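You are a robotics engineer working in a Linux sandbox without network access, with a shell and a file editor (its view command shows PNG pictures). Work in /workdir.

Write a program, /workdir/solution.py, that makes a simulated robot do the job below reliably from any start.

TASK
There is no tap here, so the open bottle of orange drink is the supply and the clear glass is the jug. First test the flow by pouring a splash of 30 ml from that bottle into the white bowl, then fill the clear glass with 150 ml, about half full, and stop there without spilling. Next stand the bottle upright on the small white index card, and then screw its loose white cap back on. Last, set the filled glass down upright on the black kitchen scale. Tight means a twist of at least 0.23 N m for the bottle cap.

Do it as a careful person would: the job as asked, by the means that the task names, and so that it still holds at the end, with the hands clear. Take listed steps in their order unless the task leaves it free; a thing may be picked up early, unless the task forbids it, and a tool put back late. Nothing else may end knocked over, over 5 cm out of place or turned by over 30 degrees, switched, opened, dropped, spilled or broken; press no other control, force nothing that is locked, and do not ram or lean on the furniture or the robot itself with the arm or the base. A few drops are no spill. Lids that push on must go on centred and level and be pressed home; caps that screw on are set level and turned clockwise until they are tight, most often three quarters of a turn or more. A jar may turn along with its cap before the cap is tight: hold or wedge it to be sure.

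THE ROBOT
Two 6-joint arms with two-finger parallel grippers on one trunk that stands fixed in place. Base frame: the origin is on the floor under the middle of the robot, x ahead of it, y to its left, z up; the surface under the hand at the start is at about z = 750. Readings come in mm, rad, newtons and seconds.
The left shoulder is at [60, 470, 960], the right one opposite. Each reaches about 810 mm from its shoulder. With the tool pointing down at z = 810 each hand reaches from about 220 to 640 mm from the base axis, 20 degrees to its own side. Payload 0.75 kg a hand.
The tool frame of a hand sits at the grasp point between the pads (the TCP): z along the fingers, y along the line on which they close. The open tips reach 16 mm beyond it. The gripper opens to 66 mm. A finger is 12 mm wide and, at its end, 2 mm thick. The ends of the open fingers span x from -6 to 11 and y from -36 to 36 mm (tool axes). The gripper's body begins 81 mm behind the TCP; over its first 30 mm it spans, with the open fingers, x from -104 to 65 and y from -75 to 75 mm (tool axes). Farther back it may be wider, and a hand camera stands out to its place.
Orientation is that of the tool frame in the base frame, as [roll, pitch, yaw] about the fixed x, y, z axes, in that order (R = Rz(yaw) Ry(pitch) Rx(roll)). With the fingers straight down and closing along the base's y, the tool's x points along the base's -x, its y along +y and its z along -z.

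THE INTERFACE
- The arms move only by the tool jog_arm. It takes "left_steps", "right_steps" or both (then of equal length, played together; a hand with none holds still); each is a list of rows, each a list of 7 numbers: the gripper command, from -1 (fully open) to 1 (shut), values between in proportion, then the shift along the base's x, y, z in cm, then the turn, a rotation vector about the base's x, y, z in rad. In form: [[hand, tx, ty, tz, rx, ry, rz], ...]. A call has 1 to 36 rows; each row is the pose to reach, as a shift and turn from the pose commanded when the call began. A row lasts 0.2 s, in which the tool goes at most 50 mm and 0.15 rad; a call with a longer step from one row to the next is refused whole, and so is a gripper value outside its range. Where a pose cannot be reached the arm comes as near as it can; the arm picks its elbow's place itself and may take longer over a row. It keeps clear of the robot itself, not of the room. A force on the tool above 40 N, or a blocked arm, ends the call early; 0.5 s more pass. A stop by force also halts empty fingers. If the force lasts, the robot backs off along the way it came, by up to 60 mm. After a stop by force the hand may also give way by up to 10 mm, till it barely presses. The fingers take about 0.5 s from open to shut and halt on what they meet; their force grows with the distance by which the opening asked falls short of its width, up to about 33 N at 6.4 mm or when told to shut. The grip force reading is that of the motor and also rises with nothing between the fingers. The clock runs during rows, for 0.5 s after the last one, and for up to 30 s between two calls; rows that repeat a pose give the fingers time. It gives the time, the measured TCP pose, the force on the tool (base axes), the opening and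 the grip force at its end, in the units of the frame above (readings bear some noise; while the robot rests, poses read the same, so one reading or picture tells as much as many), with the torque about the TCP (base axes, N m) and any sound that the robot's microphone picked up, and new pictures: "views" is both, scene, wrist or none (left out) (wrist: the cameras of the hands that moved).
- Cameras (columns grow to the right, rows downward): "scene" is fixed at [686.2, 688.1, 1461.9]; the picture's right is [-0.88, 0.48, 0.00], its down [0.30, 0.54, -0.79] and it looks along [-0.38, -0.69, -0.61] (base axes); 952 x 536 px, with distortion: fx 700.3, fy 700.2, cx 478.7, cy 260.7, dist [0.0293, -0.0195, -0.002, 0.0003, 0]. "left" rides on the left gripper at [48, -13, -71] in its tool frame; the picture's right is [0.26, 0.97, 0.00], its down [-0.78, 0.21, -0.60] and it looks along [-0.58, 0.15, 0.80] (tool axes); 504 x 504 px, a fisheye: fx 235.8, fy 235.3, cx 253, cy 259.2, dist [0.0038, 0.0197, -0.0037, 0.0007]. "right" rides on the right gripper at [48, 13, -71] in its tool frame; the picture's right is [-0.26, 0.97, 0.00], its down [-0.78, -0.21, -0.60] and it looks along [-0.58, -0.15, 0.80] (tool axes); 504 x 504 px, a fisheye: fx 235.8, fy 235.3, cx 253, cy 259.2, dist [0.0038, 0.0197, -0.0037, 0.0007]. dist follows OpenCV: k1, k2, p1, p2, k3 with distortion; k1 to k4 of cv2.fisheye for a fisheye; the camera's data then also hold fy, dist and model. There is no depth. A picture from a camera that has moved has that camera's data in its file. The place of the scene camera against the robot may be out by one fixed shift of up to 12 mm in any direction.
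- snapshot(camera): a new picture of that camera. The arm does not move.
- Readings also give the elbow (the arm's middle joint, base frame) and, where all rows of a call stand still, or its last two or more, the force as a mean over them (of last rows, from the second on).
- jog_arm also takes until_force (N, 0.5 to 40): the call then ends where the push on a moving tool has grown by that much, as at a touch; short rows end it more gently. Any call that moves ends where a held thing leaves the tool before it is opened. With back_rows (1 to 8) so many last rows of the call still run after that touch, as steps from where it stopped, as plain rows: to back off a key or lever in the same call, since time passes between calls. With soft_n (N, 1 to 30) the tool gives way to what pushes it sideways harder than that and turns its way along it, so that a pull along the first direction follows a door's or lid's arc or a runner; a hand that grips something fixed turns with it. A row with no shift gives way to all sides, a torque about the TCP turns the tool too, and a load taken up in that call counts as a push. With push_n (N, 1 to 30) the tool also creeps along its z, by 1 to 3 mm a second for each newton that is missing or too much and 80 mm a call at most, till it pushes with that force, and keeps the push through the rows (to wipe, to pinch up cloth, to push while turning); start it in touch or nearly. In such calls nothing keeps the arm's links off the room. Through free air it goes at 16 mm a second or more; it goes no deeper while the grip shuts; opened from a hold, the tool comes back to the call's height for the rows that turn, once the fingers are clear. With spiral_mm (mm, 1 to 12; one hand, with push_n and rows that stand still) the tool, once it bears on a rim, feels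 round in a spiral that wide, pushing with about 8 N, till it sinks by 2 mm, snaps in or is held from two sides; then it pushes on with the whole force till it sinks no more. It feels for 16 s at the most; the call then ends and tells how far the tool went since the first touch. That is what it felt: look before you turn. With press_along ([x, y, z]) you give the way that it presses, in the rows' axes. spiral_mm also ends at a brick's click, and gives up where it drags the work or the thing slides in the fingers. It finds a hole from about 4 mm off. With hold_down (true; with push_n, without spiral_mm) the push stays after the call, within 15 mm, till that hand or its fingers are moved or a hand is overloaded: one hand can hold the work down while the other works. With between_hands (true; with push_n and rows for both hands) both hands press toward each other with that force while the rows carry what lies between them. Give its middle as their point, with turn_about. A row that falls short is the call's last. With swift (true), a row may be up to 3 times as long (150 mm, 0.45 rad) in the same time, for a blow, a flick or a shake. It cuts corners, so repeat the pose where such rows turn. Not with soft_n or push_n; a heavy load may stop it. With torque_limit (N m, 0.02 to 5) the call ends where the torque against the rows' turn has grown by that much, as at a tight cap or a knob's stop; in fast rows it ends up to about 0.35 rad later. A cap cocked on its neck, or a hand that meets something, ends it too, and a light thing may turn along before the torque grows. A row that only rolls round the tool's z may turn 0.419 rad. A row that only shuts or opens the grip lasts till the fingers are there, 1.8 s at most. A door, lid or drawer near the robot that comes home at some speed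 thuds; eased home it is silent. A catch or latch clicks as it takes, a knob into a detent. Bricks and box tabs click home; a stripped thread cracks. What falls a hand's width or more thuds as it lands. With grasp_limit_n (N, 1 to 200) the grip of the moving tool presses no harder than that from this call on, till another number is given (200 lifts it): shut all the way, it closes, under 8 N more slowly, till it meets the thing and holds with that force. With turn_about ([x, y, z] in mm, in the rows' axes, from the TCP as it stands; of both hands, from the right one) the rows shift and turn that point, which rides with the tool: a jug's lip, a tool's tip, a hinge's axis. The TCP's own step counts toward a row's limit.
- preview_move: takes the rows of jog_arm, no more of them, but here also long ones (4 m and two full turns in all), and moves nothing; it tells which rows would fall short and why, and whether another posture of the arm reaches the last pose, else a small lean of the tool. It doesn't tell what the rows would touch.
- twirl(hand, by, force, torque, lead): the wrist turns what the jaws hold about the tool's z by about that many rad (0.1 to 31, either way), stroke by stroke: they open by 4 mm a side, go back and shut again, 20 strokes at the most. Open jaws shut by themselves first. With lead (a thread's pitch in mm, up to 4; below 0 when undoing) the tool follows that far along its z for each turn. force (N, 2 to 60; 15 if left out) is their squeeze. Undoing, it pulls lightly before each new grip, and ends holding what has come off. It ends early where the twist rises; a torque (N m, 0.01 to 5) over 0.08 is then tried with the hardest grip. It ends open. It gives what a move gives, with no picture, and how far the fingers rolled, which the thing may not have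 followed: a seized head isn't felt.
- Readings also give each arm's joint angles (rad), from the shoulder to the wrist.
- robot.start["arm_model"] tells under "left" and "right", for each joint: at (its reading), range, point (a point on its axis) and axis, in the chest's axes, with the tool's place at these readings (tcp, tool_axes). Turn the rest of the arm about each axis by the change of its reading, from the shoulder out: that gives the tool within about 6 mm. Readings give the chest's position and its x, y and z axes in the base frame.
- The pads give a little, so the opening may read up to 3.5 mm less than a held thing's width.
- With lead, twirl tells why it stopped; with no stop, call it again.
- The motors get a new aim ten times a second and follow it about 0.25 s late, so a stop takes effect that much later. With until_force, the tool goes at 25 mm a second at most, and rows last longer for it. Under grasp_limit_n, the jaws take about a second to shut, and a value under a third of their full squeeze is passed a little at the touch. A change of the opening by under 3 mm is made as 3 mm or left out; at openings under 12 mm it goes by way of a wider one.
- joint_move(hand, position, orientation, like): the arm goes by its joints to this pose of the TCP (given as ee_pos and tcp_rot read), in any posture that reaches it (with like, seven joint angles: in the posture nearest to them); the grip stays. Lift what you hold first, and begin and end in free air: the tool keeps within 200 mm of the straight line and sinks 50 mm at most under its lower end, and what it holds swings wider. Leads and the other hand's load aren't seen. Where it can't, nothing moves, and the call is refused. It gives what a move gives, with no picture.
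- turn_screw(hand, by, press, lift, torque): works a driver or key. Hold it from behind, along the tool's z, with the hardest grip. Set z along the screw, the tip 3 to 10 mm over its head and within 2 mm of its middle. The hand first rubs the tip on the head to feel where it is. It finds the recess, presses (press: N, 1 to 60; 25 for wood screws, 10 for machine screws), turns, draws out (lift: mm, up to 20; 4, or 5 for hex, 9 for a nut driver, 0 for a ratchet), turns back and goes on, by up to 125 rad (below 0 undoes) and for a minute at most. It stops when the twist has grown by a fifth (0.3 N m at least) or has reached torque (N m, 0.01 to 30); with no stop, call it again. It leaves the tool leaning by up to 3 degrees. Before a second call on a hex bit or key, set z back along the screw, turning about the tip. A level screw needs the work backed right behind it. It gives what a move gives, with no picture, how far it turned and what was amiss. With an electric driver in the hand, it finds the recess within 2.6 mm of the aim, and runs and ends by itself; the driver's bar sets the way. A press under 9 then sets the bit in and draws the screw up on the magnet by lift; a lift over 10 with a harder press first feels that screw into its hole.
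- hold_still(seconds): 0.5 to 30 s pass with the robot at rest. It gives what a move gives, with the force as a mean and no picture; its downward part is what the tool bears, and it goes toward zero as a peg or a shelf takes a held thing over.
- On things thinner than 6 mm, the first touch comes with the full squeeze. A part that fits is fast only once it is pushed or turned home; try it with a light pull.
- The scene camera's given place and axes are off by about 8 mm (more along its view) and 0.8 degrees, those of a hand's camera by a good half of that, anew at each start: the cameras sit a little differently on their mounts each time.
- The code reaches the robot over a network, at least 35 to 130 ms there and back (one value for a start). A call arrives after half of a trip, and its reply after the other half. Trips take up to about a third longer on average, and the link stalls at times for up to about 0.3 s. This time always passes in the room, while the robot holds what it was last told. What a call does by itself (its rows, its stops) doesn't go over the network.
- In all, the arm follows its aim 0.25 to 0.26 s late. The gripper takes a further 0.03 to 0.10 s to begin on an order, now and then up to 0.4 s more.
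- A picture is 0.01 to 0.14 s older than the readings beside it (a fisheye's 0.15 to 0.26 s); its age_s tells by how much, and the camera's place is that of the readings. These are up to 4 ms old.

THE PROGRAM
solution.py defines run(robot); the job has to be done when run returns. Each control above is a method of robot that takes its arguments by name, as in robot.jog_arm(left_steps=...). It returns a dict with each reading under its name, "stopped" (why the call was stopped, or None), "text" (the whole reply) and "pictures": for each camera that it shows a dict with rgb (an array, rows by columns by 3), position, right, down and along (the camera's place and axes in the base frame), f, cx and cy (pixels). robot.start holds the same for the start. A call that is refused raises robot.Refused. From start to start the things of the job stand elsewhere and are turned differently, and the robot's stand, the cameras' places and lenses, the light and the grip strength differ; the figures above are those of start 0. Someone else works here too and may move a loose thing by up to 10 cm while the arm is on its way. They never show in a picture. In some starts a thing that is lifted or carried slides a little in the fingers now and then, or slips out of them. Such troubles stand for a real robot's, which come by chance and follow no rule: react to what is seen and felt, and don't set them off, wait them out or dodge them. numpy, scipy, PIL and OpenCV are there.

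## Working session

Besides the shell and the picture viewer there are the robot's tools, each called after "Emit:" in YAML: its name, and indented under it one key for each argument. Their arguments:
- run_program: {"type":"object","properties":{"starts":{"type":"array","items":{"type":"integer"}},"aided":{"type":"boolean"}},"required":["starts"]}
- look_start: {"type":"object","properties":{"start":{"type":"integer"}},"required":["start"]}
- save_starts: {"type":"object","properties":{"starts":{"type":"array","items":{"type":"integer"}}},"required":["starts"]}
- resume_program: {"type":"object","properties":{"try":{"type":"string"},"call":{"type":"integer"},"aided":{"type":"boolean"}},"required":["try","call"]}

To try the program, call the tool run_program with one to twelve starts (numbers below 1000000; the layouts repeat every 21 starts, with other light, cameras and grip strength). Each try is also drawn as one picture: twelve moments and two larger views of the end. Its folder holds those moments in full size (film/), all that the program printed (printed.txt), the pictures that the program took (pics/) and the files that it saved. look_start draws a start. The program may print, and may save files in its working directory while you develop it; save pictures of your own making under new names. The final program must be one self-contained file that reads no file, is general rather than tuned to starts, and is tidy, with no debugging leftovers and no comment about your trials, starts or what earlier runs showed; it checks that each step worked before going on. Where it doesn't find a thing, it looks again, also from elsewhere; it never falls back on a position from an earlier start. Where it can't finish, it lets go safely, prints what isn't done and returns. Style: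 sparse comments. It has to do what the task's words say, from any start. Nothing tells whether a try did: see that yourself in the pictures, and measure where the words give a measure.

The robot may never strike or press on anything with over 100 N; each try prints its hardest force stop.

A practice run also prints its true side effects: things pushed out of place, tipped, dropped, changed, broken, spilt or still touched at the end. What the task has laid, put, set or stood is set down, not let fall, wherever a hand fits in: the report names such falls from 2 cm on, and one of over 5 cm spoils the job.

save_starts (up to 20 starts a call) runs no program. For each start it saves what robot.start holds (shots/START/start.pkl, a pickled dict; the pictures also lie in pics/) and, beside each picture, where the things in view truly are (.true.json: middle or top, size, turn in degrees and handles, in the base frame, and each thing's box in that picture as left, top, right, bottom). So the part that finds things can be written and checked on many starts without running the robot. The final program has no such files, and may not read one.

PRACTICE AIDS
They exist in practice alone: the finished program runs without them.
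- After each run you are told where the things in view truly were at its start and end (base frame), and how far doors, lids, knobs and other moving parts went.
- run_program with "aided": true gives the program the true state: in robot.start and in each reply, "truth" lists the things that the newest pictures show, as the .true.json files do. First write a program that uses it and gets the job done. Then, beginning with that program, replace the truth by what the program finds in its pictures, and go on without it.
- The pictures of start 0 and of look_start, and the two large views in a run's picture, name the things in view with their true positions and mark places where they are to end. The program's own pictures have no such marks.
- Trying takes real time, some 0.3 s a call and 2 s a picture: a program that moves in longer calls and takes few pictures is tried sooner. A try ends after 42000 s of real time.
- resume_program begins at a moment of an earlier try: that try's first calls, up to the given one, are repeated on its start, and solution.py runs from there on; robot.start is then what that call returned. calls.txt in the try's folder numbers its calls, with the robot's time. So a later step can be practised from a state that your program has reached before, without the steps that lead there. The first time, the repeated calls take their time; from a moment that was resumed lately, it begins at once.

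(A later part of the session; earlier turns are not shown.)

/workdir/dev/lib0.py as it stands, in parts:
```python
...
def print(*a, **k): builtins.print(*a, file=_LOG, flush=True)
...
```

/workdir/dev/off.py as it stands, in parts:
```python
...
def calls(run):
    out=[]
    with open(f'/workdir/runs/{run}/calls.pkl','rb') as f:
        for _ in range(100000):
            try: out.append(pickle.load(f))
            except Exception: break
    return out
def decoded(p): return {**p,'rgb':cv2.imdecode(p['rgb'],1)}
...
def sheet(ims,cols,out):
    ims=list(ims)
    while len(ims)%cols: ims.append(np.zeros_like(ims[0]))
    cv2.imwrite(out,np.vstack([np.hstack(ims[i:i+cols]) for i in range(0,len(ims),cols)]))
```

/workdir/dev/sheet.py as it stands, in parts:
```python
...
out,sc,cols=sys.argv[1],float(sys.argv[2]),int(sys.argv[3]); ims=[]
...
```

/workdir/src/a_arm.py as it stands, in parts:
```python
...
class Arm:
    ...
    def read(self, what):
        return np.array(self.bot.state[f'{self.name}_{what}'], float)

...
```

```bash
cd /workdir; cat dev/trace2.py dev/sheet.py dev/off.py dev/fake.py; python3 - <<'E'
import pickle,numpy as np
def load(r):
    f=open(f'runs/{r}/calls.pkl','rb'); out=[]
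    while True:
        try: out.append(pickle.load(f))
        except EOFError: return out
np.set_printoptions(precision=3,suppress=True,linewidth=200)
C=load('020_start41')
for i,e in list(enumerate(C))[-12:]:
    print(i,e['t'],e['control'],e['tag'],np.round(e['left_ee_pos']),np.delete(e['left_joint angles'],2),e['aim']['left'],e['left_ft_force'],e['stopped'],[k for k in e if 'reach' in k and e[k]], [e[k] for k in e if 'reach' in k and e[k]])
E
```

```text
# usage: trace2.py run hand first last [thing]
exec(open('/workdir/dev/off.py').read())
run,h=sys.argv[1:3]; f=Fake.__new__(Fake); f.start=pickle.load(open(f'/workdir/runs/{run}/start.pkl','rb')); b=Bot(f); a=getattr(b,h); C=calls(run)
np.set_printoptions(precision=1)
for i,e in list(enumerate(C))[int(sys.argv[3]):int(sys.argv[4]) or None]:
    b.state.update(e)
    if e['control']=='snapshot': continue
    t=[e['truth'].get(NAMES[n]) for n in sys.argv[5:]]
    print(i,e['tag'][:8],'%.1f'%e['t'],a.p,'r%.0f'%a.reach(a.p,a.R),'q',(1000*a.q[1:3]).round().astype(int),'F',a.read('ft_force').round().astype(int),'T',(100*a.read('wrist_torque')).round().astype(int),'g',a.opening,e[h+'_grip_force'],(e['stopped'] or '')[:60],*[f"{[int(v) for v in x['centre']]} y{x['yaw']:.0f} t{x.get('tilt')}" for x in t if x])
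# usage: sheet.py out scale cols run:tag,tag ...   (tag '*' = all)
exec(open('/workdir/dev/off.py').read())
out,sc,cols=sys.argv[1],float(sys.argv[2]),int(sys.argv[3]); ims=[]
for a in sys.argv[4:]:
    pat,tags=a.split(':')
    for run in sorted(glob.glob('/workdir/runs/'+pat),key=lambda s:int(s.split('start')[-1])):
        run=run.split('/')[-1]
        for i,e in enumerate(calls(run)):
            for c,p in e['pictures'].items():
                if tags=='*' or e['tag'] in tags.split(',') or str(i) in tags.split(','):
                    im=decoded(p)['rgb'][:,:,::-1]; im=cv2.resize(im,(int(504*sc),int(504*sc)),interpolation=cv2.INTER_AREA if sc<1 else cv2.INTER_CUBIC)
                    cv2.putText(im,f"{run.split('start')[-1]} {e['tag']} #{i}",(3,14),0,.5,(0,255,255),1); ims.append(im)
while len(ims)%cols: ims.append(np.zeros_like(ims[0]))
cv2.imwrite(out,np.vstack([np.hstack(ims[i:i+cols]) for i in range(0,len(ims),cols)]))
import sys,pickle,json,glob,numpy as np,cv2
sys.path.insert(0,'/workdir/dev')
exec('\n\n'.join(open(f).read() for f in sorted(glob.glob('/workdir/src/*.py'))))
NAMES = dict(bottle='sports drink bottle', cap='bottle cap', card='index card', bowl='cereal bowl', glass='tumbler', scale='kitchen scale')
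class Fake:
    Refused=KeyError
    def __init__(s,n): s.start=pickle.load(open(f'/workdir/shots/{n}/start.pkl','rb'))
def layout(n):
    out={}
    for m in (n,(n+21)%42):
      for f in glob.glob(f'/workdir/shots/{m}/pics/*.true.json'):
        for t in json.load(open(f))['things']:
            for k,v in NAMES.items():
                if t['name']==v and t['centre'][0]<720: out.setdefault(k,np.array(t['centre']+[np.radians(t['yaw'])]))
    return out
def calls(run):
    out=[]
    with open(f'/workdir/runs/{run}/calls.pkl','rb') as f:
        for _ in range(100000):
            try: out.append(pickle.load(f))
            except Exception: break
    return out
def decoded(p): return {**p,'rgb':cv2.imdecode(p['rgb'],1)}
SH=dict(bottle=BOTTLE,bowl=BOWL,glass=GLASS,cap=CAP,card=CARD,scale=SCALE)
np.set_printoptions(linewidth=200,suppress=True,precision=2)
def views(run):
    """yields (entry, eye, view, bot) for every hand picture of a run"""
    f=Fake.__new__(Fake); n=int(run.split('start')[-1]); import os
    f.start=pickle.load(open(f'/workdir/runs/{run}/start.pkl' if os.path.exists(f'/workdir/runs/{run}/start.pkl') else f'/workdir/shots/{n}/start.pkl','rb'))
    b=Bot(f); eyes={a.name:Eye(a) for a in (b.left,b.right)}
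    for i,e in enumerate(calls(run)):
        b.state.update(e); e['i']=i
        for h,p in e['pictures'].items():
            if h in eyes: yield e,eyes[h],eyes[h].view(decoded(p)),b
def tr(e,n):
    t=e['truth'].get(NAMES['bottle' if n=='neck' else n]); return None if t is None else np.array(t['centre'],float)
def posedpts(v,shape,s):
    T=Rotation.align_vectors([s.up],[UP])[0].as_matrix(); yaw=np.arctan2(*(s.place-v.centre)[1::-1]) if shape.yaws is None else s.yaw
    return np.vstack([s.place+e.points@(T@rot_z(yaw)).T for e in shape.outline(span(s.place,v.centre))])
def crop(v,P,text='',size=300,margin=1.5,Q=None):
    uv=v.project(P); c=(uv.min(0)+uv.max(0))/2; h=max(np.ptp(uv,axis=0).max()/2*margin,25); k=size/2/h
    im=v.lens['rgb'][:,:,::-1].copy(); im[v.clear==0]//=2
    im=cv2.warpAffine(im,np.array([[k,0,size/2-k*c[0]],[0,k,size/2-k*c[1]]]),(size,size),flags=cv2.INTER_CUBIC)
    for p in uv: cv2.circle(im,tuple(((p-c)*k+size/2).round().astype(int)),1,(0,255,0),-1)
    for p in ([] if Q is None else v.project(Q)): cv2.circle(im,tuple(((p-c)*k+size/2).round().astype(int)),1,(255,0,255),-1)
    cv2.putText(im,text,(3,14),0,.45,(0,255,255),1); return im
def sheet(ims,cols,out):
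    ims=list(ims)
    while len(ims)%cols: ims.append(np.zeros_like(ims[0]))
    cv2.imwrite(out,np.vstack([np.hstack(ims[i:i+cols]) for i in range(0,len(ims),cols)]))
# perfect stand-in (kinematics + fake vision) for offline checks; run from tmp/
exec(open('/workdir/solution.py').read())
import json,glob,sys
def things(n):
    out={}
    for m in (n,(n+21)%42):
      for f in glob.glob(f'/workdir/shots/{m}/pics/*.true.json'):
        for t in json.load(open(f))['things']:
            if t['centre'][0]<720: out.setdefault(t['name'],t)
    return out
HALF=dict(bottle=85,cap=7.5,card=1,bowl=34,glass=46,scale=9)
class Fake:
    Refused=KeyError
    def __init__(s,n):
        s.start=pickle.load(open(f'/workdir/shots/{n}/start.pkl','rb')); T=things(n); b=Bot(s); s.arms=dict(left=b.left,right=b.right)
        s.top={k:np.array(T[v]['centre'],float)+UP*HALF[k] for k,v in NAMES.items()}; s.yaw={k:np.radians(T[v]['yaw']) for k,v in NAMES.items()}; s.ax={k:UP for k in NAMES}
        s.q={h:a.q for h,a in s.arms.items()}; s.cmd={h:a.forward(a.q)[:2] for h,a in s.arms.items()}; s.t=0; s.w=dict(left=66.,right=66.); s.att={}; s.turn=0; s.worst={}; s.start['truth']=s.rep()['truth']; s.said=set()
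    def rep(s,stop=None):
        r={'t':s.t,'stopped':stop,'text':'','truth':[dict(name=v,centre=(s.top[k]-s.ax[k]*HALF[k]).tolist(),yaw=np.degrees(s.yaw[k]),tilt=0,foot_top_z=0) for k,v in NAMES.items()]}
        for h,q in s.q.items(): r.update({f'{h}_joint angles':np.insert(q,2,0),f'{h}_grip_width':s.w[h]})
        return r
    def say(s,*a):
        if a[:3] not in s.said: s.said.add(a[:3]); print('  !!',*a,[f.name for f in traceback.extract_stack() if f.name not in ('g','say','to','jog_arm','call','_logged','send','_lsend','follow','<module>','go','carry')])
    def to(s,h,p,R):
        a=s.arms[h]; q=a.inverse(p,R)+[0,.025,.006,0,.003,0]; q=q+a.yielding(q,a.load); p,R,_=a.forward(q)
        if h in s.att:
            k,pt,ax=s.att[h]; c=p+R@pt
            floor={'bottle':937+18*(span(c,s.top['scale'])<80),'glass':842+18*(span(c,s.top['scale'])<80),'cap':s.top['bottle'][2]+24.5 if span(c,s.top['bottle'])<20 else 765}[k]
            if c[2]<floor and (R@ax)[2]>.9: q=a.inverse(p+UP*(floor-c[2]),R); p,R,_=a.forward(q)
            s.top[k],s.ax[k]=p+R@pt,R@ax
            if k=='bottle':
                for o,r,z in (('glass',40,842),('bowl',75,818),('scale',120,768)):
                    for d in range(0,190,20):
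                        c=s.top[k]-s.ax[k]*d; rr=18 if d<10 else 36; e=s.ax[k][2]
                        if span(c,s.top[o])<r+rr and c[2]-rr*np.sqrt(max(1-e*e,0))-7*e<z+3 and (o!='scale' or TAG[0] not in ('put_back','take_bottle','onto_card','weigh')): s.say(TAG[0],'bottle near',o,c.round())
        if np.abs(q-s.q[h]).max()>.6 or np.any(q<a.LOW-.05) or np.any(q>a.HIGH+.05) or a.reach(p,R)>(596 if h=='left' and p[1]<0 else 570): s.say(TAG[0],h,'range',q.round(2),np.abs(q-s.q[h]).max().round(2),round(a.reach(p,R)))
        s.q[h]=q; held=s.att.get(h,[0])[0]
        gaps=[a.room(p,R,s.top[k],r,z) for k,r,z in (('bottle',36,905),('glass',40,842),('bowl',75,818)) if k!=held and not (k=='glass' and 'glass' in TAG[0] or k=='glass' and TAG[0]=='onto_scale' or k=='bottle' and h=='left' and span(p,s.top[k])<70)]
        o=s.arms['left' if h=='right' else 'right']; po,Ro,_=o.forward(s.q[o.name]); gaps.append((np.linalg.norm((p+a.BALLS@R.T)[:,None]-(po+a.BALLS@Ro.T),axis=2)-a.RADII[:,None]-a.RADII).min())
        s.worst[TAG[0]]=min(s.worst.get(TAG[0],999),*gaps)
    def grip(s,h,g):
        p,R,_=s.arms[h].forward(s.q[h]); w=33*(1-g)
        for k,width,near in (('cap',40,np.linalg.norm(s.top['cap']-p)<20),('bottle',34.8,np.linalg.norm(s.top['bottle']-p)<14),('cone',52,np.linalg.norm(s.top['bottle']-p)<45 and h=='left'),('glass',2,abs(span(s.top['glass'],p)-38)<10 and p[2]<s.top['glass'][2])):
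            if h in s.att: k=s.att[h][0]; width=s.w[h]; near=True
            if near and w<width:
                s.w[h]=width
                if h not in s.att and k!='cone': s.att[h]=k,R.T@(s.top[k]-p),R.T@s.ax[k]
                return
        s.w[h]=w; s.att.pop(h,None)
    def joint_move(s,hand,position,orientation,like): s.cmd[hand]=np.array(position),Rotation.from_euler('xyz',orientation).as_matrix(); s.to(hand,*s.cmd[hand]); return s.rep()
    def jog_arm(s,**a):
        for h in s.q:
            p0,R0=s.cmd[h]
            for r in a.get(h+'_steps',[]):
                s.grip(h,r[0]); last=s.cmd[h][1]; s.cmd[h]=p0+10*np.array(r[1:4]),rot(r[4:])@R0; s.to(h,*s.cmd[h]); s.t+=.2
                if 'torque_limit' in a:
                    s.turn-=rotvec(s.cmd[h][1]@last.T)[2]
                    if s.turn>4.5: s.cmd[h]=s.arms[h].forward(s.q[h])[:2]; return s.rep('torque')
        s.t+=.5; return s.rep()
    def snapshot(s,camera): return s.rep()
    def hold_still(s,seconds): s.t+=seconds; return s.rep()
class FV:
    def hide(s,*a): return s
    def find(s,shape,*a): k='bottle' if shape.name=='neck' else shape.name; return Seen(F.top[k].copy(),F.ax[k].copy(),F.yaw[k],.95,F.top[k].copy())
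    refine=polish=held=find
    def cap_height(s,*a): return F.top['cap'][2]-F.top['bottle'][2],2
Eye.look=lambda s:FV()
import os
if os.path.exists('/workdir/dev/fakepour.py'): exec(open('/workdir/dev/fakepour.py').read())
for n in map(int,sys.argv[1:]):
    F=Fake(n); TRUTH.clear(); _truth(F.start)
    try: go(F)
    except Exception: print(traceback.format_exc()[-700:])
    print(n,round(F.t),{k:round(v) for k,v in F.worst.items() if v<14})
262 466.5 jog_arm survey [ 388.  279. 1123.] [ 0.517  0.07   1.272  0.021  1.763 -0.691] [0.095 0.065 1.321 0.013 1.704 0.022] [16.2, -7.7, 10.8] None [] []
263 466.5 snapshot survey [ 388.  279. 1123.] [ 0.517  0.07   1.272  0.021  1.763 -0.691] [ 0.482  0.005  1.408  0.057  1.633 -0.732] [16.2, -7.7, 10.8] None [] []
264 474.2 jog_arm take_glass [ 309.   68. 1065.] [ 1.051  0.26   1.225 -0.079  1.459 -2.789] [ 0.482  0.005  1.408  0.057  1.633 -0.732] [-0.6, 1.5, 4.3] None [] []
265 474.2 snapshot take_glass [ 309.   68. 1065.] [ 1.051  0.26   1.225 -0.079  1.459 -2.789] [ 1.031  0.275  1.281 -0.068  1.422 -2.805] [-0.6, 1.5, 4.3] None [] []
266 476.2 jog_arm take_glass [ 308.   68. 1064.] [ 1.051  0.26   1.225 -0.079  1.459 -2.789] [ 1.031  0.275  1.281 -0.068  1.422 -2.805] [-1.1, 2.8, 2.1] None [] []
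267 478.6 jog_arm take_glass [ 448.  131. 1022.] [ 0.831  0.157  1.656 -0.45   0.735 -2.4  ] [ 1.031  0.275  1.281 -0.068  1.422 -2.805] [11.5, -13.8, 2.3] None [] []
268 480.0 jog_arm take_glass [456. 119. 992.] [ 0.834  0.227  1.669 -0.497  0.651 -2.332] [ 0.808  0.155  1.686 -0.441  0.697 -2.401] [0.3, -0.9, 5.4] None [] []
269 480.0 snapshot take_glass [456. 119. 992.] [ 0.834  0.227  1.669 -0.497  0.651 -2.332] [ 0.815  0.265  1.677 -0.477  0.627 -2.351] [0.3, -0.9, 5.4] None [] []
270 482.4 jog_arm take_glass [509. 129. 902.] [ 0.724  0.435  1.684 -0.595  0.38  -2.258] [ 0.815  0.265  1.677 -0.477  0.627 -2.351] [-10.7, 8.3, 2.8] None [] []
271 483.5 jog_arm take_glass [507. 130. 899.] [ 0.723  0.435  1.682 -0.555  0.396 -2.29 ] [ 0.7    0.484  1.654 -0.546  0.367 -2.31 ] [-9.5, 7.2, 0.6] None [] []
272 484.8 jog_arm take_glass [509. 130. 901.] [ 0.721  0.435  1.682 -0.576  0.387 -2.283] [ 0.7    0.484  1.654 -0.515  0.391 -2.336] [-12.6, 11.2, -0.4] None [] []
273 486.0 jog_arm take_glass [508. 131. 900.] [ 0.721  0.435  1.681 -0.552  0.401 -2.309] [ 0.7    0.484  1.654 -0.524  0.377 -2.339] [-5.9, 4.1, 2.5] None [] []
```

```bash
cd /workdir; grep -n "STOOD" runs/020_start43/log.txt; sed -n '/STOOD/,$p' runs/020_start43/log.txt | cut -c1-200 | head -48; ls runs/020_start43 runs/020_start43/film
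```

```text
62:STOOD bottle[465,-204,854]y77t0 card[480,-200,751]y-90t0 spot [0. 0. 0.] miss [-15.  -4. 103.] L 786.41 to_left [2.4 9.4 0. ]
STOOD bottle[465,-204,854]y77t0 card[480,-200,751]y-90t0 spot [0. 0. 0.] miss [-15.  -4. 103.] L 786.41 to_left [2.4 9.4 0. ]
  find take_cap cap 1.0 [ 373.5 -140.7  769.2] up [-0.3 -1.1] d 12.01
  find take_cap cap 1.0 [ 375.5 -139.9  765.4] up [-0.2 -0.8] d 2.17
set_opening[0]  231.1 r [ 381.1 -136.2  769.1] F [-5, -6, 6] Tz 0.06 g 40.0 bottle[465,-204,854]y77t0 cap[380,-138,758]y-90t0
  held take_cap cap 0.85 at [6.3 0.  3.9] axis [ -5.   -0.3 -57.1]
  find hold_bottle bottle 0.85 [ 472.1 -198.8  937.7] up [-0.9  0. ] d 5.05
  find hold_bottle bottle 0.85 [ 472.7 -199.6  939.9] up [-0.7 -0. ] d 0.97
stretch[]  268.1 l [ 467.  -191.6  921.1] F [-10, 13, 1] Tz -0.09 g 65.6 bottle[465,-204,854]y77t0 cap[446,-432,1099]y-107t2
  find hold_bottle bottle 0.81 [ 471.9 -201.2  941.4] up [ 0.3 -0.4] d 1.76
set_opening[0]  270.2 l [ 466.5 -193.   926.7] F [-7, 6, 0] Tz -0.01 g 51.7 bottle[467,-204,854]y78t0 cap[446,-432,1099]y-107t2
  find seat_cap bottle 0.63 [ 461.8 -203.8  935.4] up [-2.4 -2.3] d 5.59
  held seat_cap cap 0.89 at [5.9 0.1 4.5] axis [ -4.7  -0.1 -57.1]
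  held seat_cap neck 0.63 at [ 6.6  1.3 40.6] axis [ -4.7  -0.1 -57.1]
  held seat_cap cap 0.86 at [5.9 0.1 4.5] axis [ -4.4   0.  -57.1]
  held seat_cap neck 0.77 at [11.   0.1 43.9] axis [ -4.4   0.  -57.1]
  held seat_cap cap 0.87 at [5.8 0.1 4.5] axis [ -4.1   0.2 -57.1]
  held seat_cap neck 0.66 at [ 6.2  1.2 40.9] axis [ -4.1   0.2 -57.1]
  held seat_cap cap 0.86 at [5.9 0.2 4.5] axis [ -4.2   0.3 -57.1]
  held seat_cap neck 0.73 at [ 8.4  1.1 44.1] axis [ -4.2   0.3 -57.1]
  ring z 942.15 cap z 981.82 true [ 0.   0.  43.5]
lower[955, 3] True 291.8 r [ 471.  -200.8  976.1] F [3, 2, 0] Tz -0.02 g 40.0 bottle[467,-204,854]y80t0 cap[470,-203,964]y-102t0
STOP 306.4 seat_cap stopped in row 3 (right hand): it sank and bears again, or is held from two sides; the commanded pose is now t
  spiral 0.447] | right_elbow: [201.2, -374.1, 1214.2] | right joints allow a turn about the tool's z of: [2.618, -3.491] | the right tool went since the first touch: [2.4, 1.1, -5.1] | chest position
set_opening[58]  308.0 r [ 474.5 -199.   971.4] F [-1, 0, 0] Tz -0.03 g 57.9 bottle[469,-204,855]y81t1 cap[472,-202,960]y-102t17
  held tighten_cap cap 0.62 at [14.7  1.5 17.2] axis [ -4.1   0.9 -57.1]
set_opening[0]  319.8 r [ 470.  -204.   977.9] F [14, 8, 0] Tz 0.02 g 40.2 bottle[468,-204,854]y81t0 cap[470,-203,960]y-102t11
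stroke 1.37 Tv 0.44 327.9 r [ 468.8 -197.5  974.9] F [-15, -10, 0] Tz -0.39 g 40.0 bottle[473,-198,854]y85t0 cap[473,-199,957]y-180t6 card[480,-200,751]y-90t0
set_opening[58]  329.5 r [ 470.4 -198.9  972.7] F [-12, -8, -1] Tz 0.01 g 57.9 bottle[473,-198,854]y85t0 cap[473,-199,957]y-180t6
  held tighten_cap cap 0.97 at [ 0.5 -2.9 25.8] axis [ -3.2  -0.9 -57.2]
set_opening[0]  339.4 r [ 473.  -197.7  971.5] F [9, 2, 10] Tz -0.06 g 40.2 bottle[473,-198,854]y85t0 cap[473,-199,957]y-180t6
STOP 342.1 tighten_cap stopped in row 6 (right hand): the torque grew by the amount asked; the commanded pose is now the measured one
stroke 0.06 Tv 0.01 342.1 r [ 473.3 -197.5  970.6] F [6, 4, 5] Tz 0.01 g 40.0 bottle[473,-198,854]y85t0 cap[473,-198,956]y177t6 card[480,-200,751]y-90t0
set_opening[58]  343.6 r [ 476.8 -200.2  971.7] F [-2, -3, 0] Tz 0.04 g 57.8 bottle[471,-199,854]y85t1 cap[470,-201,957]y177t6
  held tighten_cap cap 0.96 at [ 5.1  0.4 24. ] axis [ -3.1  -0.3 -57.2]
set_opening[0]  352.1 r [ 474.3 -195.3  972. ] F [10, 6, 12] Tz -0.03 g 39.8 bottle[473,-198,854]y85t0 cap[474,-198,956]y177t5
STOP 355.4 tighten_cap stopped in row 7 (right hand): the torque grew by the amount asked; the commanded pose is now the measured one
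stroke 0.09 Tv -0.13 355.4 r [ 474.1 -196.1  971.2] F [8, 5, 4] Tz 0.15 g 39.8 bottle[473,-198,854]y85t0 cap[474,-198,956]y172t4 card[480,-200,751]y-90t0
set_opening[58]  356.9 r [ 477.  -199.1  971.5] F [-1, -4, -1] Tz 0.02 g 57.4 bottle[471,-200,855]y85t1 cap[469,-201,956]y172t5
  held tighten_cap cap 0.97 at [ 7.6 -0.3 24. ] axis [ -4.6   0.2 -57.1]
set_opening[0]  362.4 r [ 473.3 -197.8  971.3] F [-5, -6, 4] Tz 0.02 g 39.7 bottle[473,-198,854]y85t0 cap[473,-199,956]y172t4
STOP 364.8 tighten_cap stopped in row 6 (right hand): the torque grew by the amount asked; the commanded pose is now the measured one
stroke 0.02 Tv -0.01 364.8 r [ 472.9 -196.9  970.2] F [8, 6, 6] Tz 0.03 g 39.7 bottle[473,-198,854]y85t0 cap[473,-198,956]y171t4 card[480,-200,751]y-90t0
set_opening[58]  366.4 r [ 476.1 -199.5  971.5] F [4, -1, 2] Tz -0.05 g 57.1 bottle[471,-200,855]y84t2 cap[469,-201,956]y171t4
  held tighten_cap cap 0.98 at [ 7.5 -0.4 22.3] axis [ -4.3   0.8 -57.1]
set_opening[0]  371.6 r [ 473.8 -195.6  970.5] F [12, 8, 16] Tz 0.04 g 39.7 bottle[474,-198,854]y84t0 cap[474,-198,956]y171t4
STOP 373.6 tighten_cap stopped in row 5 (right hand): the torque grew by the amount asked; the commanded pose is now the measured one
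stroke 0.01 Tv -0.09 373.6 r [ 473.4 -196.2  970.5] F [6, 4, 6] Tz 0.08 g 39.5 bottle[473,-198,854]y84t0 cap[473,-198,956]y171t3 card[480,-200,751]y-90t0
set_opening[58]  375.1 r [ 476.3 -198.6  971.6] F [9, 3, 3] Tz 0.01 g 57.3 bottle[471,-199,854]y84t1 cap[470,-200,956]y170t4
runs/020_start43:
calls.pkl
calls.txt
film
film.png
log.txt
pics
printed.txt
solution.py
start.pkl

runs/020_start43/film:
00_0s.png
01_27s.png
02_53s.png
03_71s.png
04_98s.png
05_121s.png
06_157s.png
07_198s.png
08_247s.png
09_306s.png
10_384s.png
11_455s.png
```

```bash
cd /workdir; python3 dev/trace2.py 020_start41 left 225 262 | cut -c1-170
```

```text
225 tighten_ 372.9 [ 470.4 -202.8  926.9] r591 q [1190  649] F [ 2 -2  0] T [ -7  -2 -10] g 51.2 28.2 
226 tighten_ 374.5 [ 469.1 -203.6  926.9] r591 q [1190  649] F [ 0 -1  0] T [ 2  2 -3] g 50.8 27.2 
227 tighten_ 375.6 [ 469.1 -203.6  926.9] r591 q [1190  649] F [ 1 -2  0] T [ 1  0 -2] g 50.8 27.5 
228 tighten_ 380.0 [ 469.1 -203.6  926.9] r591 q [1190  649] F [ 1 -2  1] T [ 0 -1 -2] g 50.8 27.1 
230 tighten_ 381.8 [ 469.1 -203.6  926.9] r591 q [1190  649] F [ 1 -1  0] T [-2 -4 -2] g 50.8 27.4 
231 tighten_ 383.4 [ 467.7 -204.4  926.9] r591 q [1190  649] F [ 0 -2  0] T [-3 -8  7] g 50.4 27.3 
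232 tighten_ 390.9 [ 469.3 -203.4  926.2] r591 q [1190  649] F [-6  6  2] T [-26 -26   5] g 50.4 33.1 
233 tighten_ 392.5 [ 467.8 -204.4  926.4] r591 q [1190  648] F [-6  6  3] T [-22 -29  20] g 50.0 32.0 
234 tighten_ 393.7 [ 467.8 -204.4  926.4] r591 q [1190  648] F [-7  6  2] T [-17 -25  15] g 50.0 31.7 
235 tighten_ 398.0 [ 467.9 -204.6  927.3] r591 q [1190  646] F [-4  4  2] T [-14 -16  11] g 50.0 31.1 
236 tighten_ 399.0 [ 467.9 -204.6  927.3] r591 q [1190  646] F [-3  4  2] T [-11 -19  11] g 50.0 31.4 
238 tighten_ 400.8 [ 467.9 -204.6  927.3] r591 q [1190  646] F [-3  4  1] T [-13 -14   7] g 50.0 31.5 
239 tighten_ 402.3 [ 467.8 -204.6  927.2] r591 q [1190  646] F [-2  4  2] T [-11 -18   8] g 49.6 30.9 
240 tighten_ 407.6 [ 469.1 -204.2  929.3] r591 q [1189  644] F [ 2 -2  0] T [26 23 -3] g 48.8 26.7 stopped in row 18 (right hand): the torque grew by the amoun
241 tighten_ 410.1 [ 469.1 -204.2  929.3] r591 q [1189  644] F [1 0 0] T [-23 -27  12] g 48.0 31.9 
242 tighten_ 411.2 [ 469.1 -204.2  929.3] r591 q [1189  644] F [-1 -1  0] T [-17 -30  10] g 48.0 31.7 
243 tighten_ 413.6 [ 469.1 -204.2  929.3] r591 q [1189  644] F [ 0  0 -1] T [-16 -28  13] g 47.6 30.3 
244 tighten_ 414.6 [ 469.  -204.2  929.1] r591 q [1189  644] F [ 0 -1  0] T [-14 -26  10] g 47.6 29.9 
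246 tighten_ 416.1 [ 469.  -204.2  929.1] r591 q [1189  644] F [1 0 0] T [-15 -23   7] g 47.6 30.6 
247 tighten_ 417.7 [ 469.1 -204.1  929.1] r591 q [1189  644] F [-2  2  0] T [-21 -25   9] g 47.2 29.2 
248 tighten_ 419.9 [ 469.2 -204.1  930.6] r591 q [1187  644] F [-1  1 -1] T [-22 -26  -7] g 47.2 28.6 stopped in row 5 (right hand): the torque grew by the amount
249 pour 422.4 [ 469.2 -204.3  931.1] r591 q [1187  642] F [0 0 0] T [-20 -23  17] g 47.2 28.9 
250 pour 423.5 [ 469.2 -204.3  931.1] r591 q [1187  642] F [ 0 -1 -1] T [-25 -28  13] g 46.8 28.2 
251 pour 424.4 [ 469.3 -204.3  931.1] r591 q [1187  642] F [0 0 0] T [-20 -26  14] g 46.8 27.8 
252 pour 428.3 [ 469.1 -204.4  930.7] r591 q [1187  642] F [0 0 0] T [-12 -21   8] g 46.8 27.5 
253 pour 429.9 [ 468.8 -204.4  930. ] r591 q [1187  644] F [ 0 -1  0] T [-4  3  5] g 65.6 0.2 
254 pour 437.3 [ 462.6 -192.2 1111.5] r598 q [948 513] F [ 2  0 -8] T [-18 -22 -21] g 65.6 0.1 
255 pour 445.1 [ 452.2 -176.1  974.1] r558 q [932 995] F [ 17 -24  -7] T [ 32  24 -18] g 65.6 0.0 
256 pour 449.6 [ 435.6 -145.8  924.3] r524 q [ 897 1251] F [ 13 -23  -8] T [30 33 -4] g 65.6 0.0 
257 pour 450.6 [ 439.6 -144.8  942.3] r525 q [ 871 1244] F [-1  3 -8] T [-28 -22   3] g 65.6 0.1 
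258 pour 451.8 [ 436.3 -141.5  935.8] r520 q [ 873 1274] F [ 10 -16  -4] T [27 34 -6] g 65.6 0.1 
259 pour 453.6 [ 432.  -129.3 1086.7] r525 q [ 597 1241] F [-1  0 -9] T [-21 -26  17] g 65.6 0.0 
260 pour 461.3 [ 504.2  426.3 1108.4] r534 q [ 218 1180] F [ 4 -2 -4] T [  8 -18  -7] g 65.6 0.0 
261 pour 463.1 [ 444.8  425.  1124.9] r534 q [ 136 1180] F [19 -4  9] T [  6 -41  -1] g 65.6 0.1 
```

```bash
cd /workdir; python3 dev/sheet.py view/a.png 0.9 4 '020_*:W0,W1'; python3 - <<'E'
exec(open('/workdir/dev/off.py').read())
ims=[]
for s in (32,36,41,43,45,46,49,54):
    for e in calls(f'020_start{s}'):
        if e['tag']=='WEIGH' and 'right' in e['pictures']:
            im=decoded(e['pictures']['right'])['rgb'][:,:,::-1]; ims.append(cv2.resize(im[60:400,80:420],(440,440),interpolation=cv2.INTER_CUBIC))
sheet(ims,4,'view/b.png')
E
```

```text
(no output)
```

View /workdir/view/a.png

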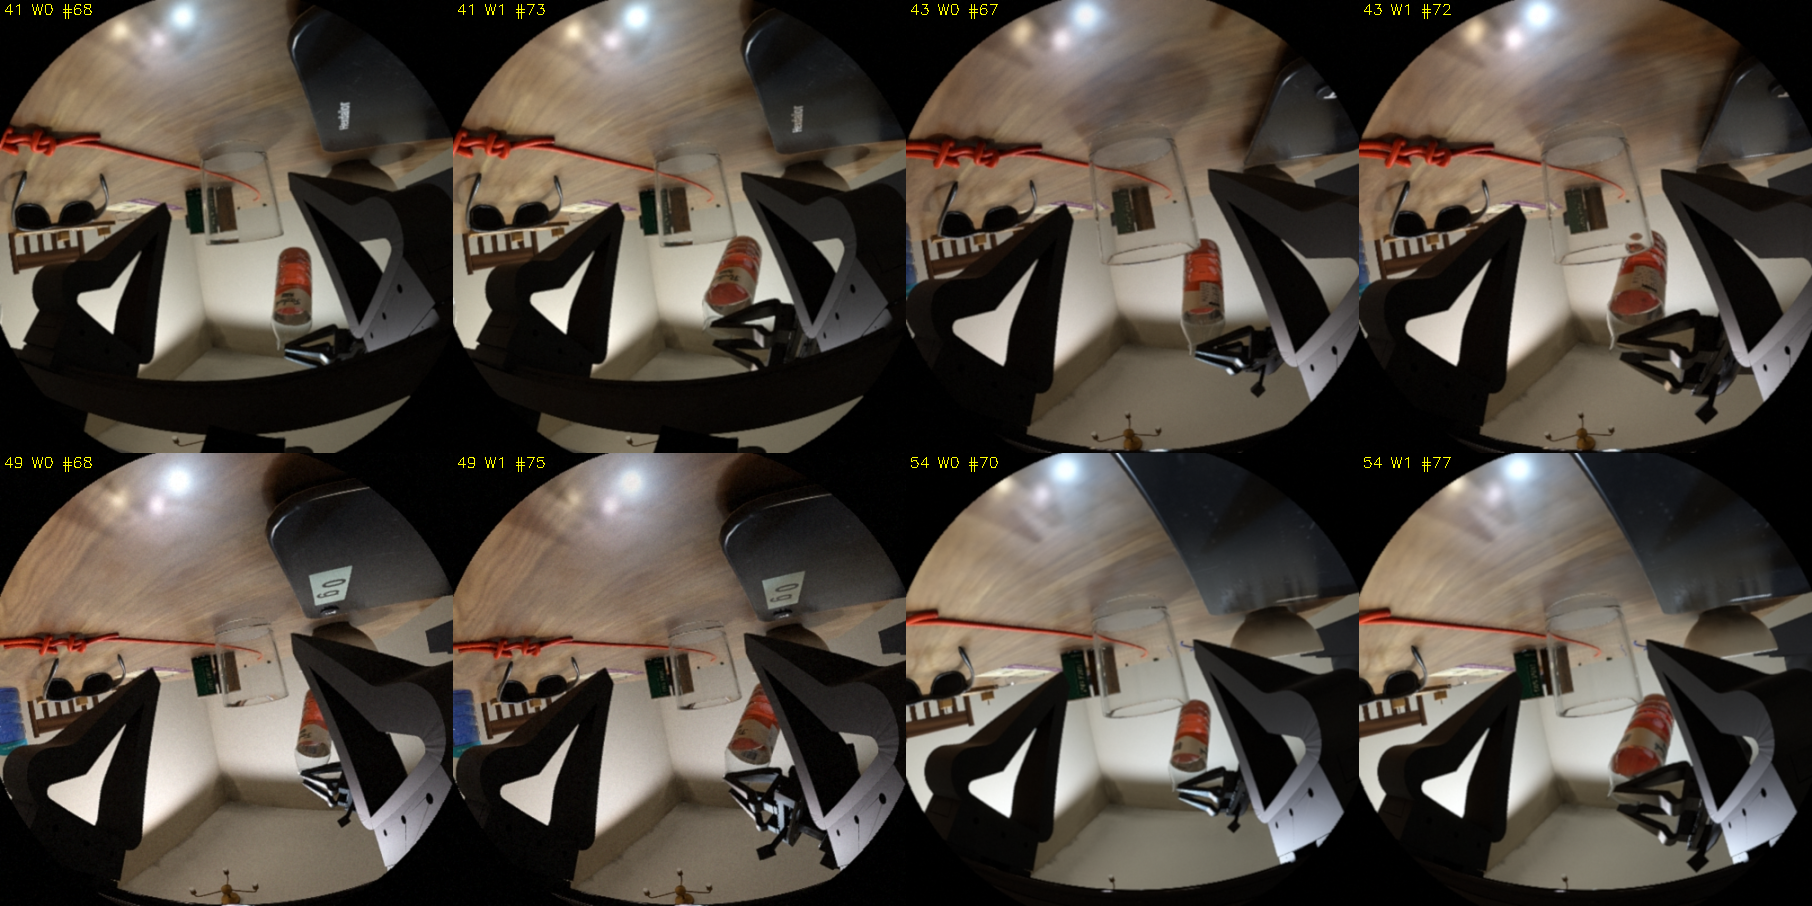

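View /workdir/view/b.png

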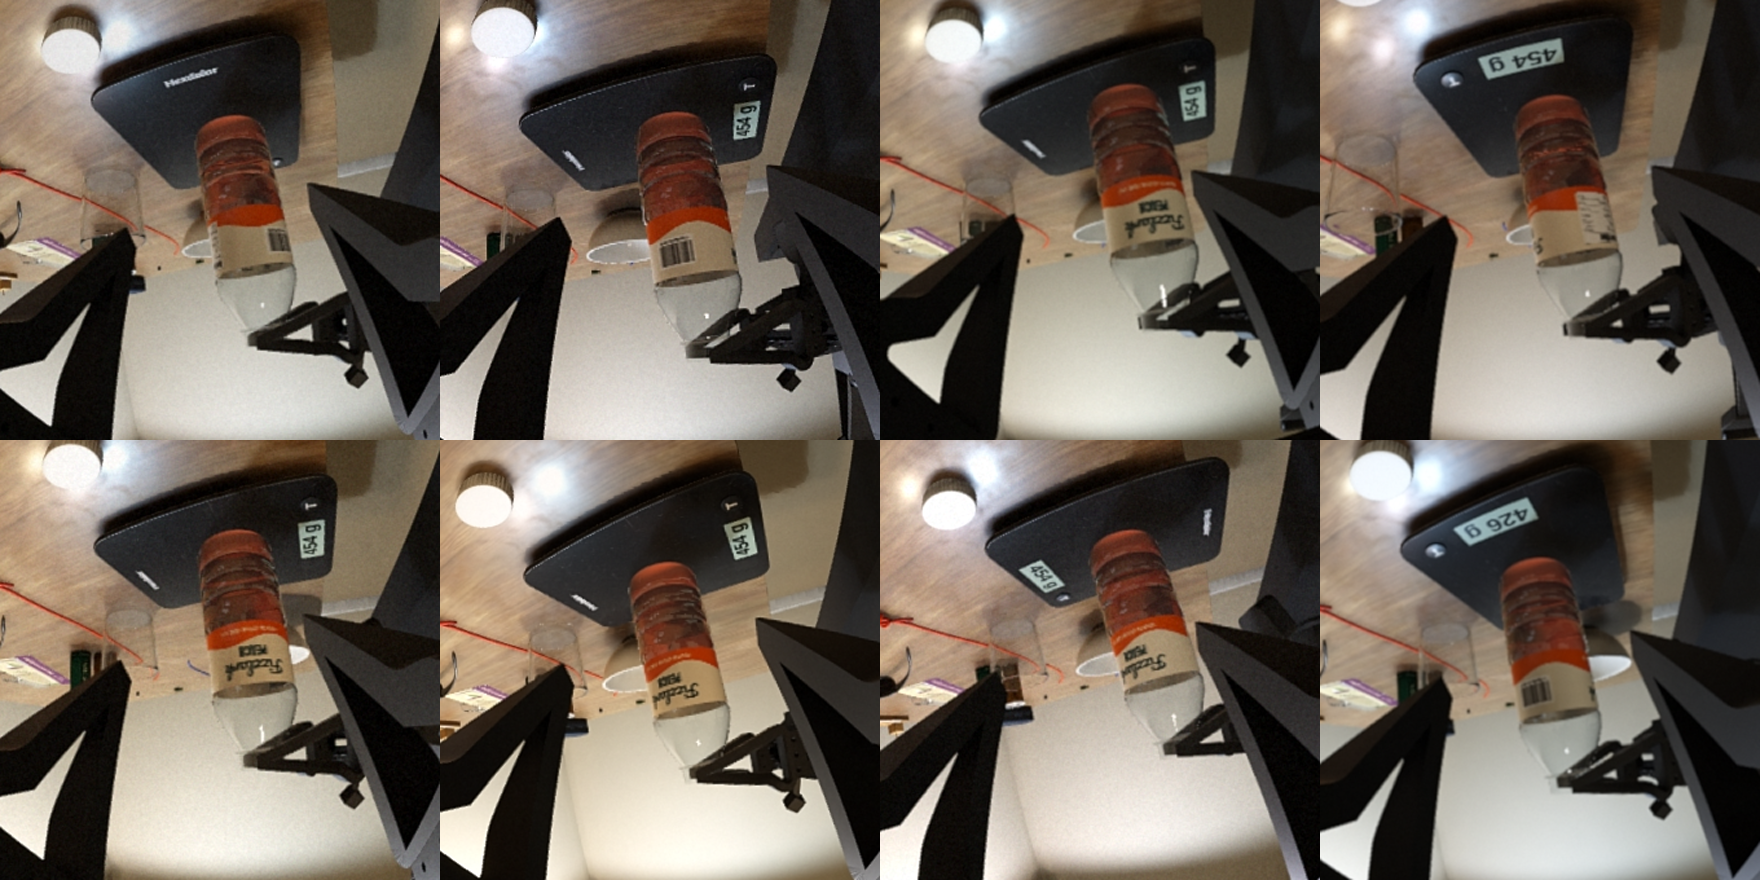

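```bash
cd /workdir; ls runs/010_start2 runs/010_start2/pics | head -80; python3 - <<'E'
exec(open('/workdir/dev/off.py').read())
ims=[]
for s in (41,54):
    C=calls(f'020_start{s}')
    idx=[i for i,e in enumerate(C) if e['tag']=='pour' and 'left' in e['pictures']]
    print(idx)
    ims+= [decoded(C[i]['pictures']['left'])['rgb'][:,:,::-1] for i in (idx[0],idx[2],idx[-3],idx[-1])]
sheet([cv2.resize(i,(440,440)) for i in ims],4,'view/a.png')
E
```

```text
runs/010_start2:
calls.txt
film
film.png
fl.pkl
log.pkl
pics
printed.txt
solution.py

runs/010_start2/pics:
051_left.json
051_left.png
052_right.json
052_right.png
054_left.json
054_left.png
055_right.json
055_right.png
057_left.json
057_left.png
058_right.json
058_right.png
060_left.json
060_left.png
061_right.json
061_right.png
064_left.json
064_left.png
065_right.json
065_right.png
067_left.json
067_left.png
068_right.json
068_right.png
070_left.json
070_left.png
071_right.json
071_right.png
073_left.json
073_left.png
074_right.json
074_right.png
077_left.json
077_left.png
078_right.json
078_right.png
080_left.json
080_left.png
081_right.json
081_right.png
082_scene.json
082_scene.png
084_left.json
084_left.png
085_right.json
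085_right.png
[48, 51, 53, 55, 61, 71, 92]
[51, 54, 56, 62, 73, 75, 96]
```

View /workdir/view/a.png

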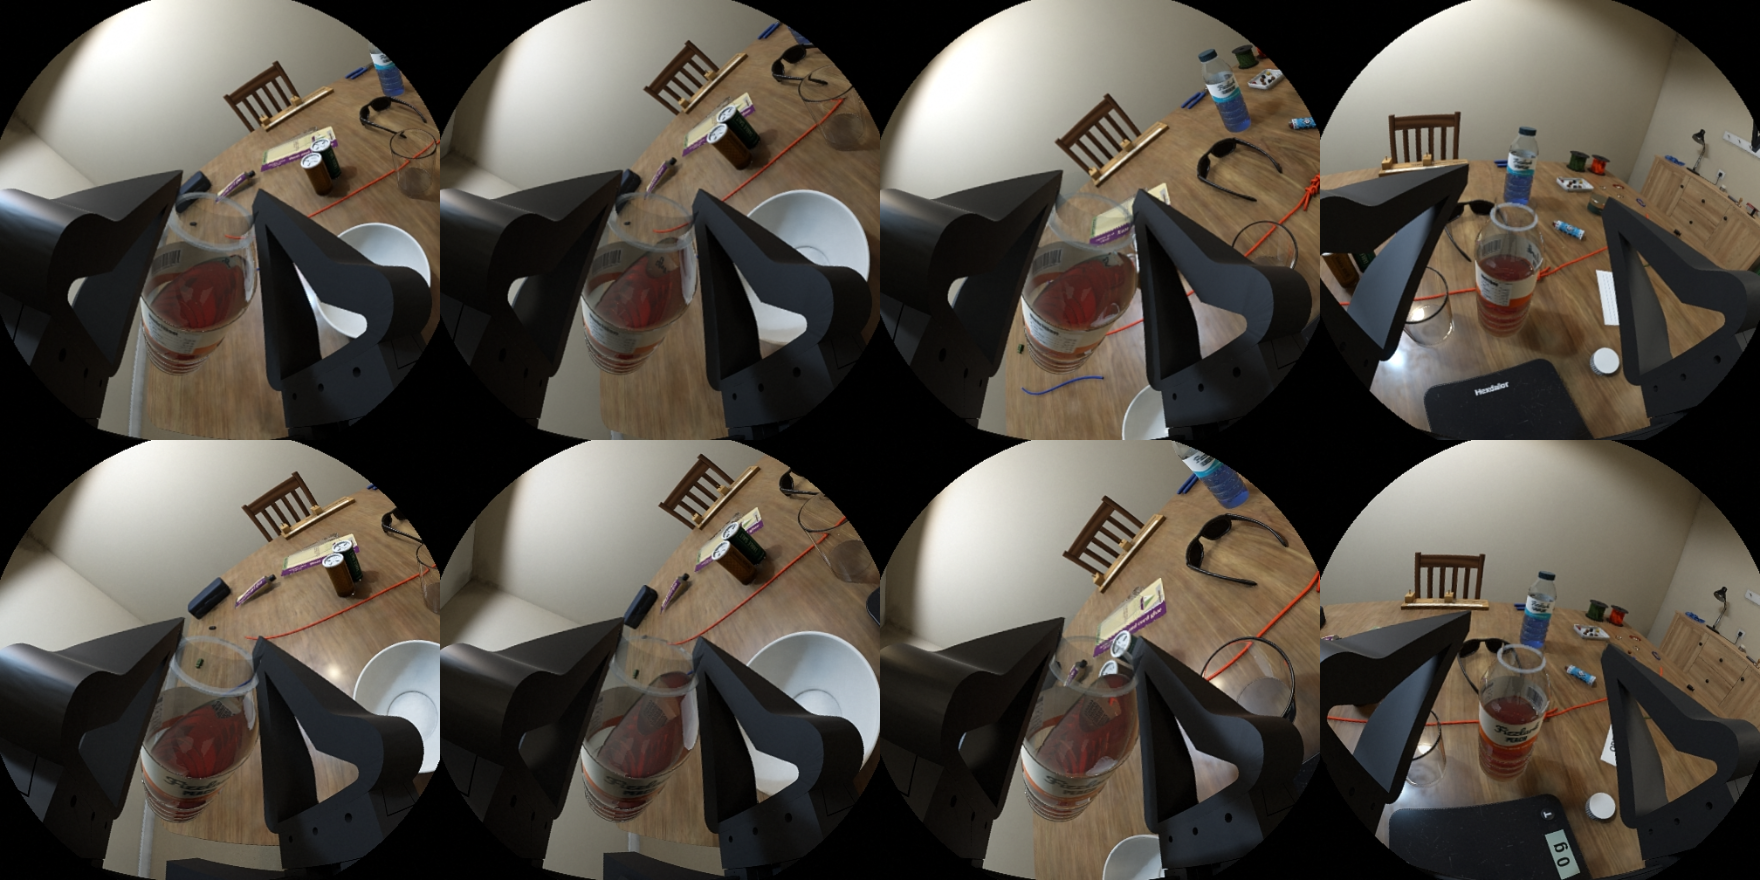

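```bash
cd /workdir; python3 - <<'E'
import cv2,glob,numpy as np
fs=sorted(glob.glob('runs/010_start2/pics/*_left.png'))
ims=[cv2.resize(cv2.imread(f),(440,440)) for f in fs[3:11]]
cv2.imwrite('view/a.png',np.vstack([np.hstack(ims[:4]),np.hstack(ims[4:8])]))
E
cat runs/010_start2/printed.txt | cut -c1-200 | tail -20; tail -42 runs/010_start2/calls.txt | cut -c1-120 | grep -v snapshot
```

```text
78.0 t 58.9 l [328.5, 367.1, 915.2] err [1.9 0.5 0.2] [ 0.  -0.6  0. ] 1 F [5.8, -0.3, 1.4] T [-0.41, -0.39, -0.01] g 34.6 32.6
   truth {'centre': [232.0, 359.0, 890.0], 'yaw': 48.0, 'tilt': 77, 'foot_top_z': [825.0, 954.0]}
79.0 t 60.2 l [326.9, 367.3, 914.8] err [ 0.3  0.7 -0.2] [-0.2  0.   0.1] 0 F [4.9, 2.0, -1.7] T [0.26, -0.66, 0.21] g 34.6 33.1
   truth {'centre': [230.0, 359.0, 892.0], 'yaw': 52.0, 'tilt': 79, 'foot_top_z': [830.0, 954.0]}
80.0 t 61.5 l [325.5, 365.7, 914.8] err [-1.1 -0.9 -0.2] [ 0.1  0.1 -0.2] 0 F [4.3, 1.3, -2.9] T [0.09, -0.7, 0.2] g 34.6 32.6
   truth {'centre': [228.0, 358.0, 893.0], 'yaw': 55.0, 'tilt': 80, 'foot_top_z': [833.0, 953.0]}
81.0 t 62.9 l [326.4, 368.3, 914.6] err [-0.2  1.7 -0.4] [ 0.3 -0.2  0.3] 0 F [-10.0, -4.2, 0.5] T [0.53, -0.64, 0.09] g 34.6 33.2
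   truth {'centre': [229.0, 359.0, 895.0], 'yaw': 57.0, 'tilt': 80, 'foot_top_z': [835.0, 954.0]}
82.0 t 64.2 l [326.9, 366.5, 914.7] err [ 0.3 -0.1 -0.3] [ 0.  -0.   0.2] 0 F [-11.1, -2.4, 0.5] T [0.51, -0.65, 0.05] g 34.6 33.4
   truth {'centre': [229.0, 358.0, 897.0], 'yaw': 60.0, 'tilt': 82, 'foot_top_z': [840.0, 954.0]}
83.0 t 65.5 l [327.1, 365.6, 915.0] err [ 0.5 -1.   0. ] [-0.3  0.2  0.1] 0 F [-11.6, -1.7, 1.7] T [0.55, -0.64, 0.04] g 34.6 33.2
   truth {'centre': [229.0, 357.0, 899.0], 'yaw': 64.0, 'tilt': 83, 'foot_top_z': [844.0, 954.0]}
84.0 t 66.9 l [326.4, 366.3, 914.8] err [-0.2 -0.3 -0.2] [ 0.1  0.3 -0.1] 0 F [-8.4, -4.4, 0.2] T [0.21, -0.57, 0.2] g 34.6 32.9
   truth {'centre': [228.0, 358.0, 900.0], 'yaw': 68.0, 'tilt': 84, 'foot_top_z': [847.0, 954.0]}
85.0 t 68.2 l [327.2, 366.1, 915.8] err [ 0.6 -0.5  0.8] [-0.1 -0.1  0.1] 0 F [-9.1, -2.7, 1.0] T [0.53, -0.58, 0.05] g 34.6 33.1
   truth {'centre': [229.0, 357.0, 902.0], 'yaw': 70.0, 'tilt': 84, 'foot_top_z': [850.0, 955.0]}
86.0 t 69.8 l [327.0, 366.3, 916.1] err [ 0.4 -0.3  1.1] [-0.1  0.2 -0. ] 0 F [-7.3, -3.6, 1.4] T [0.42, -0.62, 0.31] g 34.4 32.9
   truth {'centre': [229.0, 358.0, 905.0], 'yaw': 75.0, 'tilt': 86, 'foot_top_z': [855.0, 955.0]}
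87.0 t 71.1 l [326.6, 367.4, 915.3] err [0.  0.8 0.3] [-0.   0.1 -0.1] 0 F [-5.8, -4.2, 1.7] T [0.45, -0.54, 0.32] g 34.4 32.9
   truth {'centre': [228.0, 359.0, 906.0], 'yaw': 79.0, 'tilt': 87, 'foot_top_z': [857.0, 954.0]}
33 48.0 s jog_arm
34 49.1 s jog_arm
35 53.2 s jog_arm
36 54.6 s jog_arm
37 55.7 s jog_arm
38 56.7 s jog_arm
39 57.8 s jog_arm
40 58.9 s jog_arm
43 60.2 s jog_arm
46 61.5 s jog_arm
49 62.9 s jog_arm
52 64.2 s jog_arm
55 65.5 s jog_arm
58 66.9 s jog_arm
61 68.2 s jog_arm
64 69.8 s jog_arm
67 71.1 s jog_arm
71 73.3 s jog_arm
```

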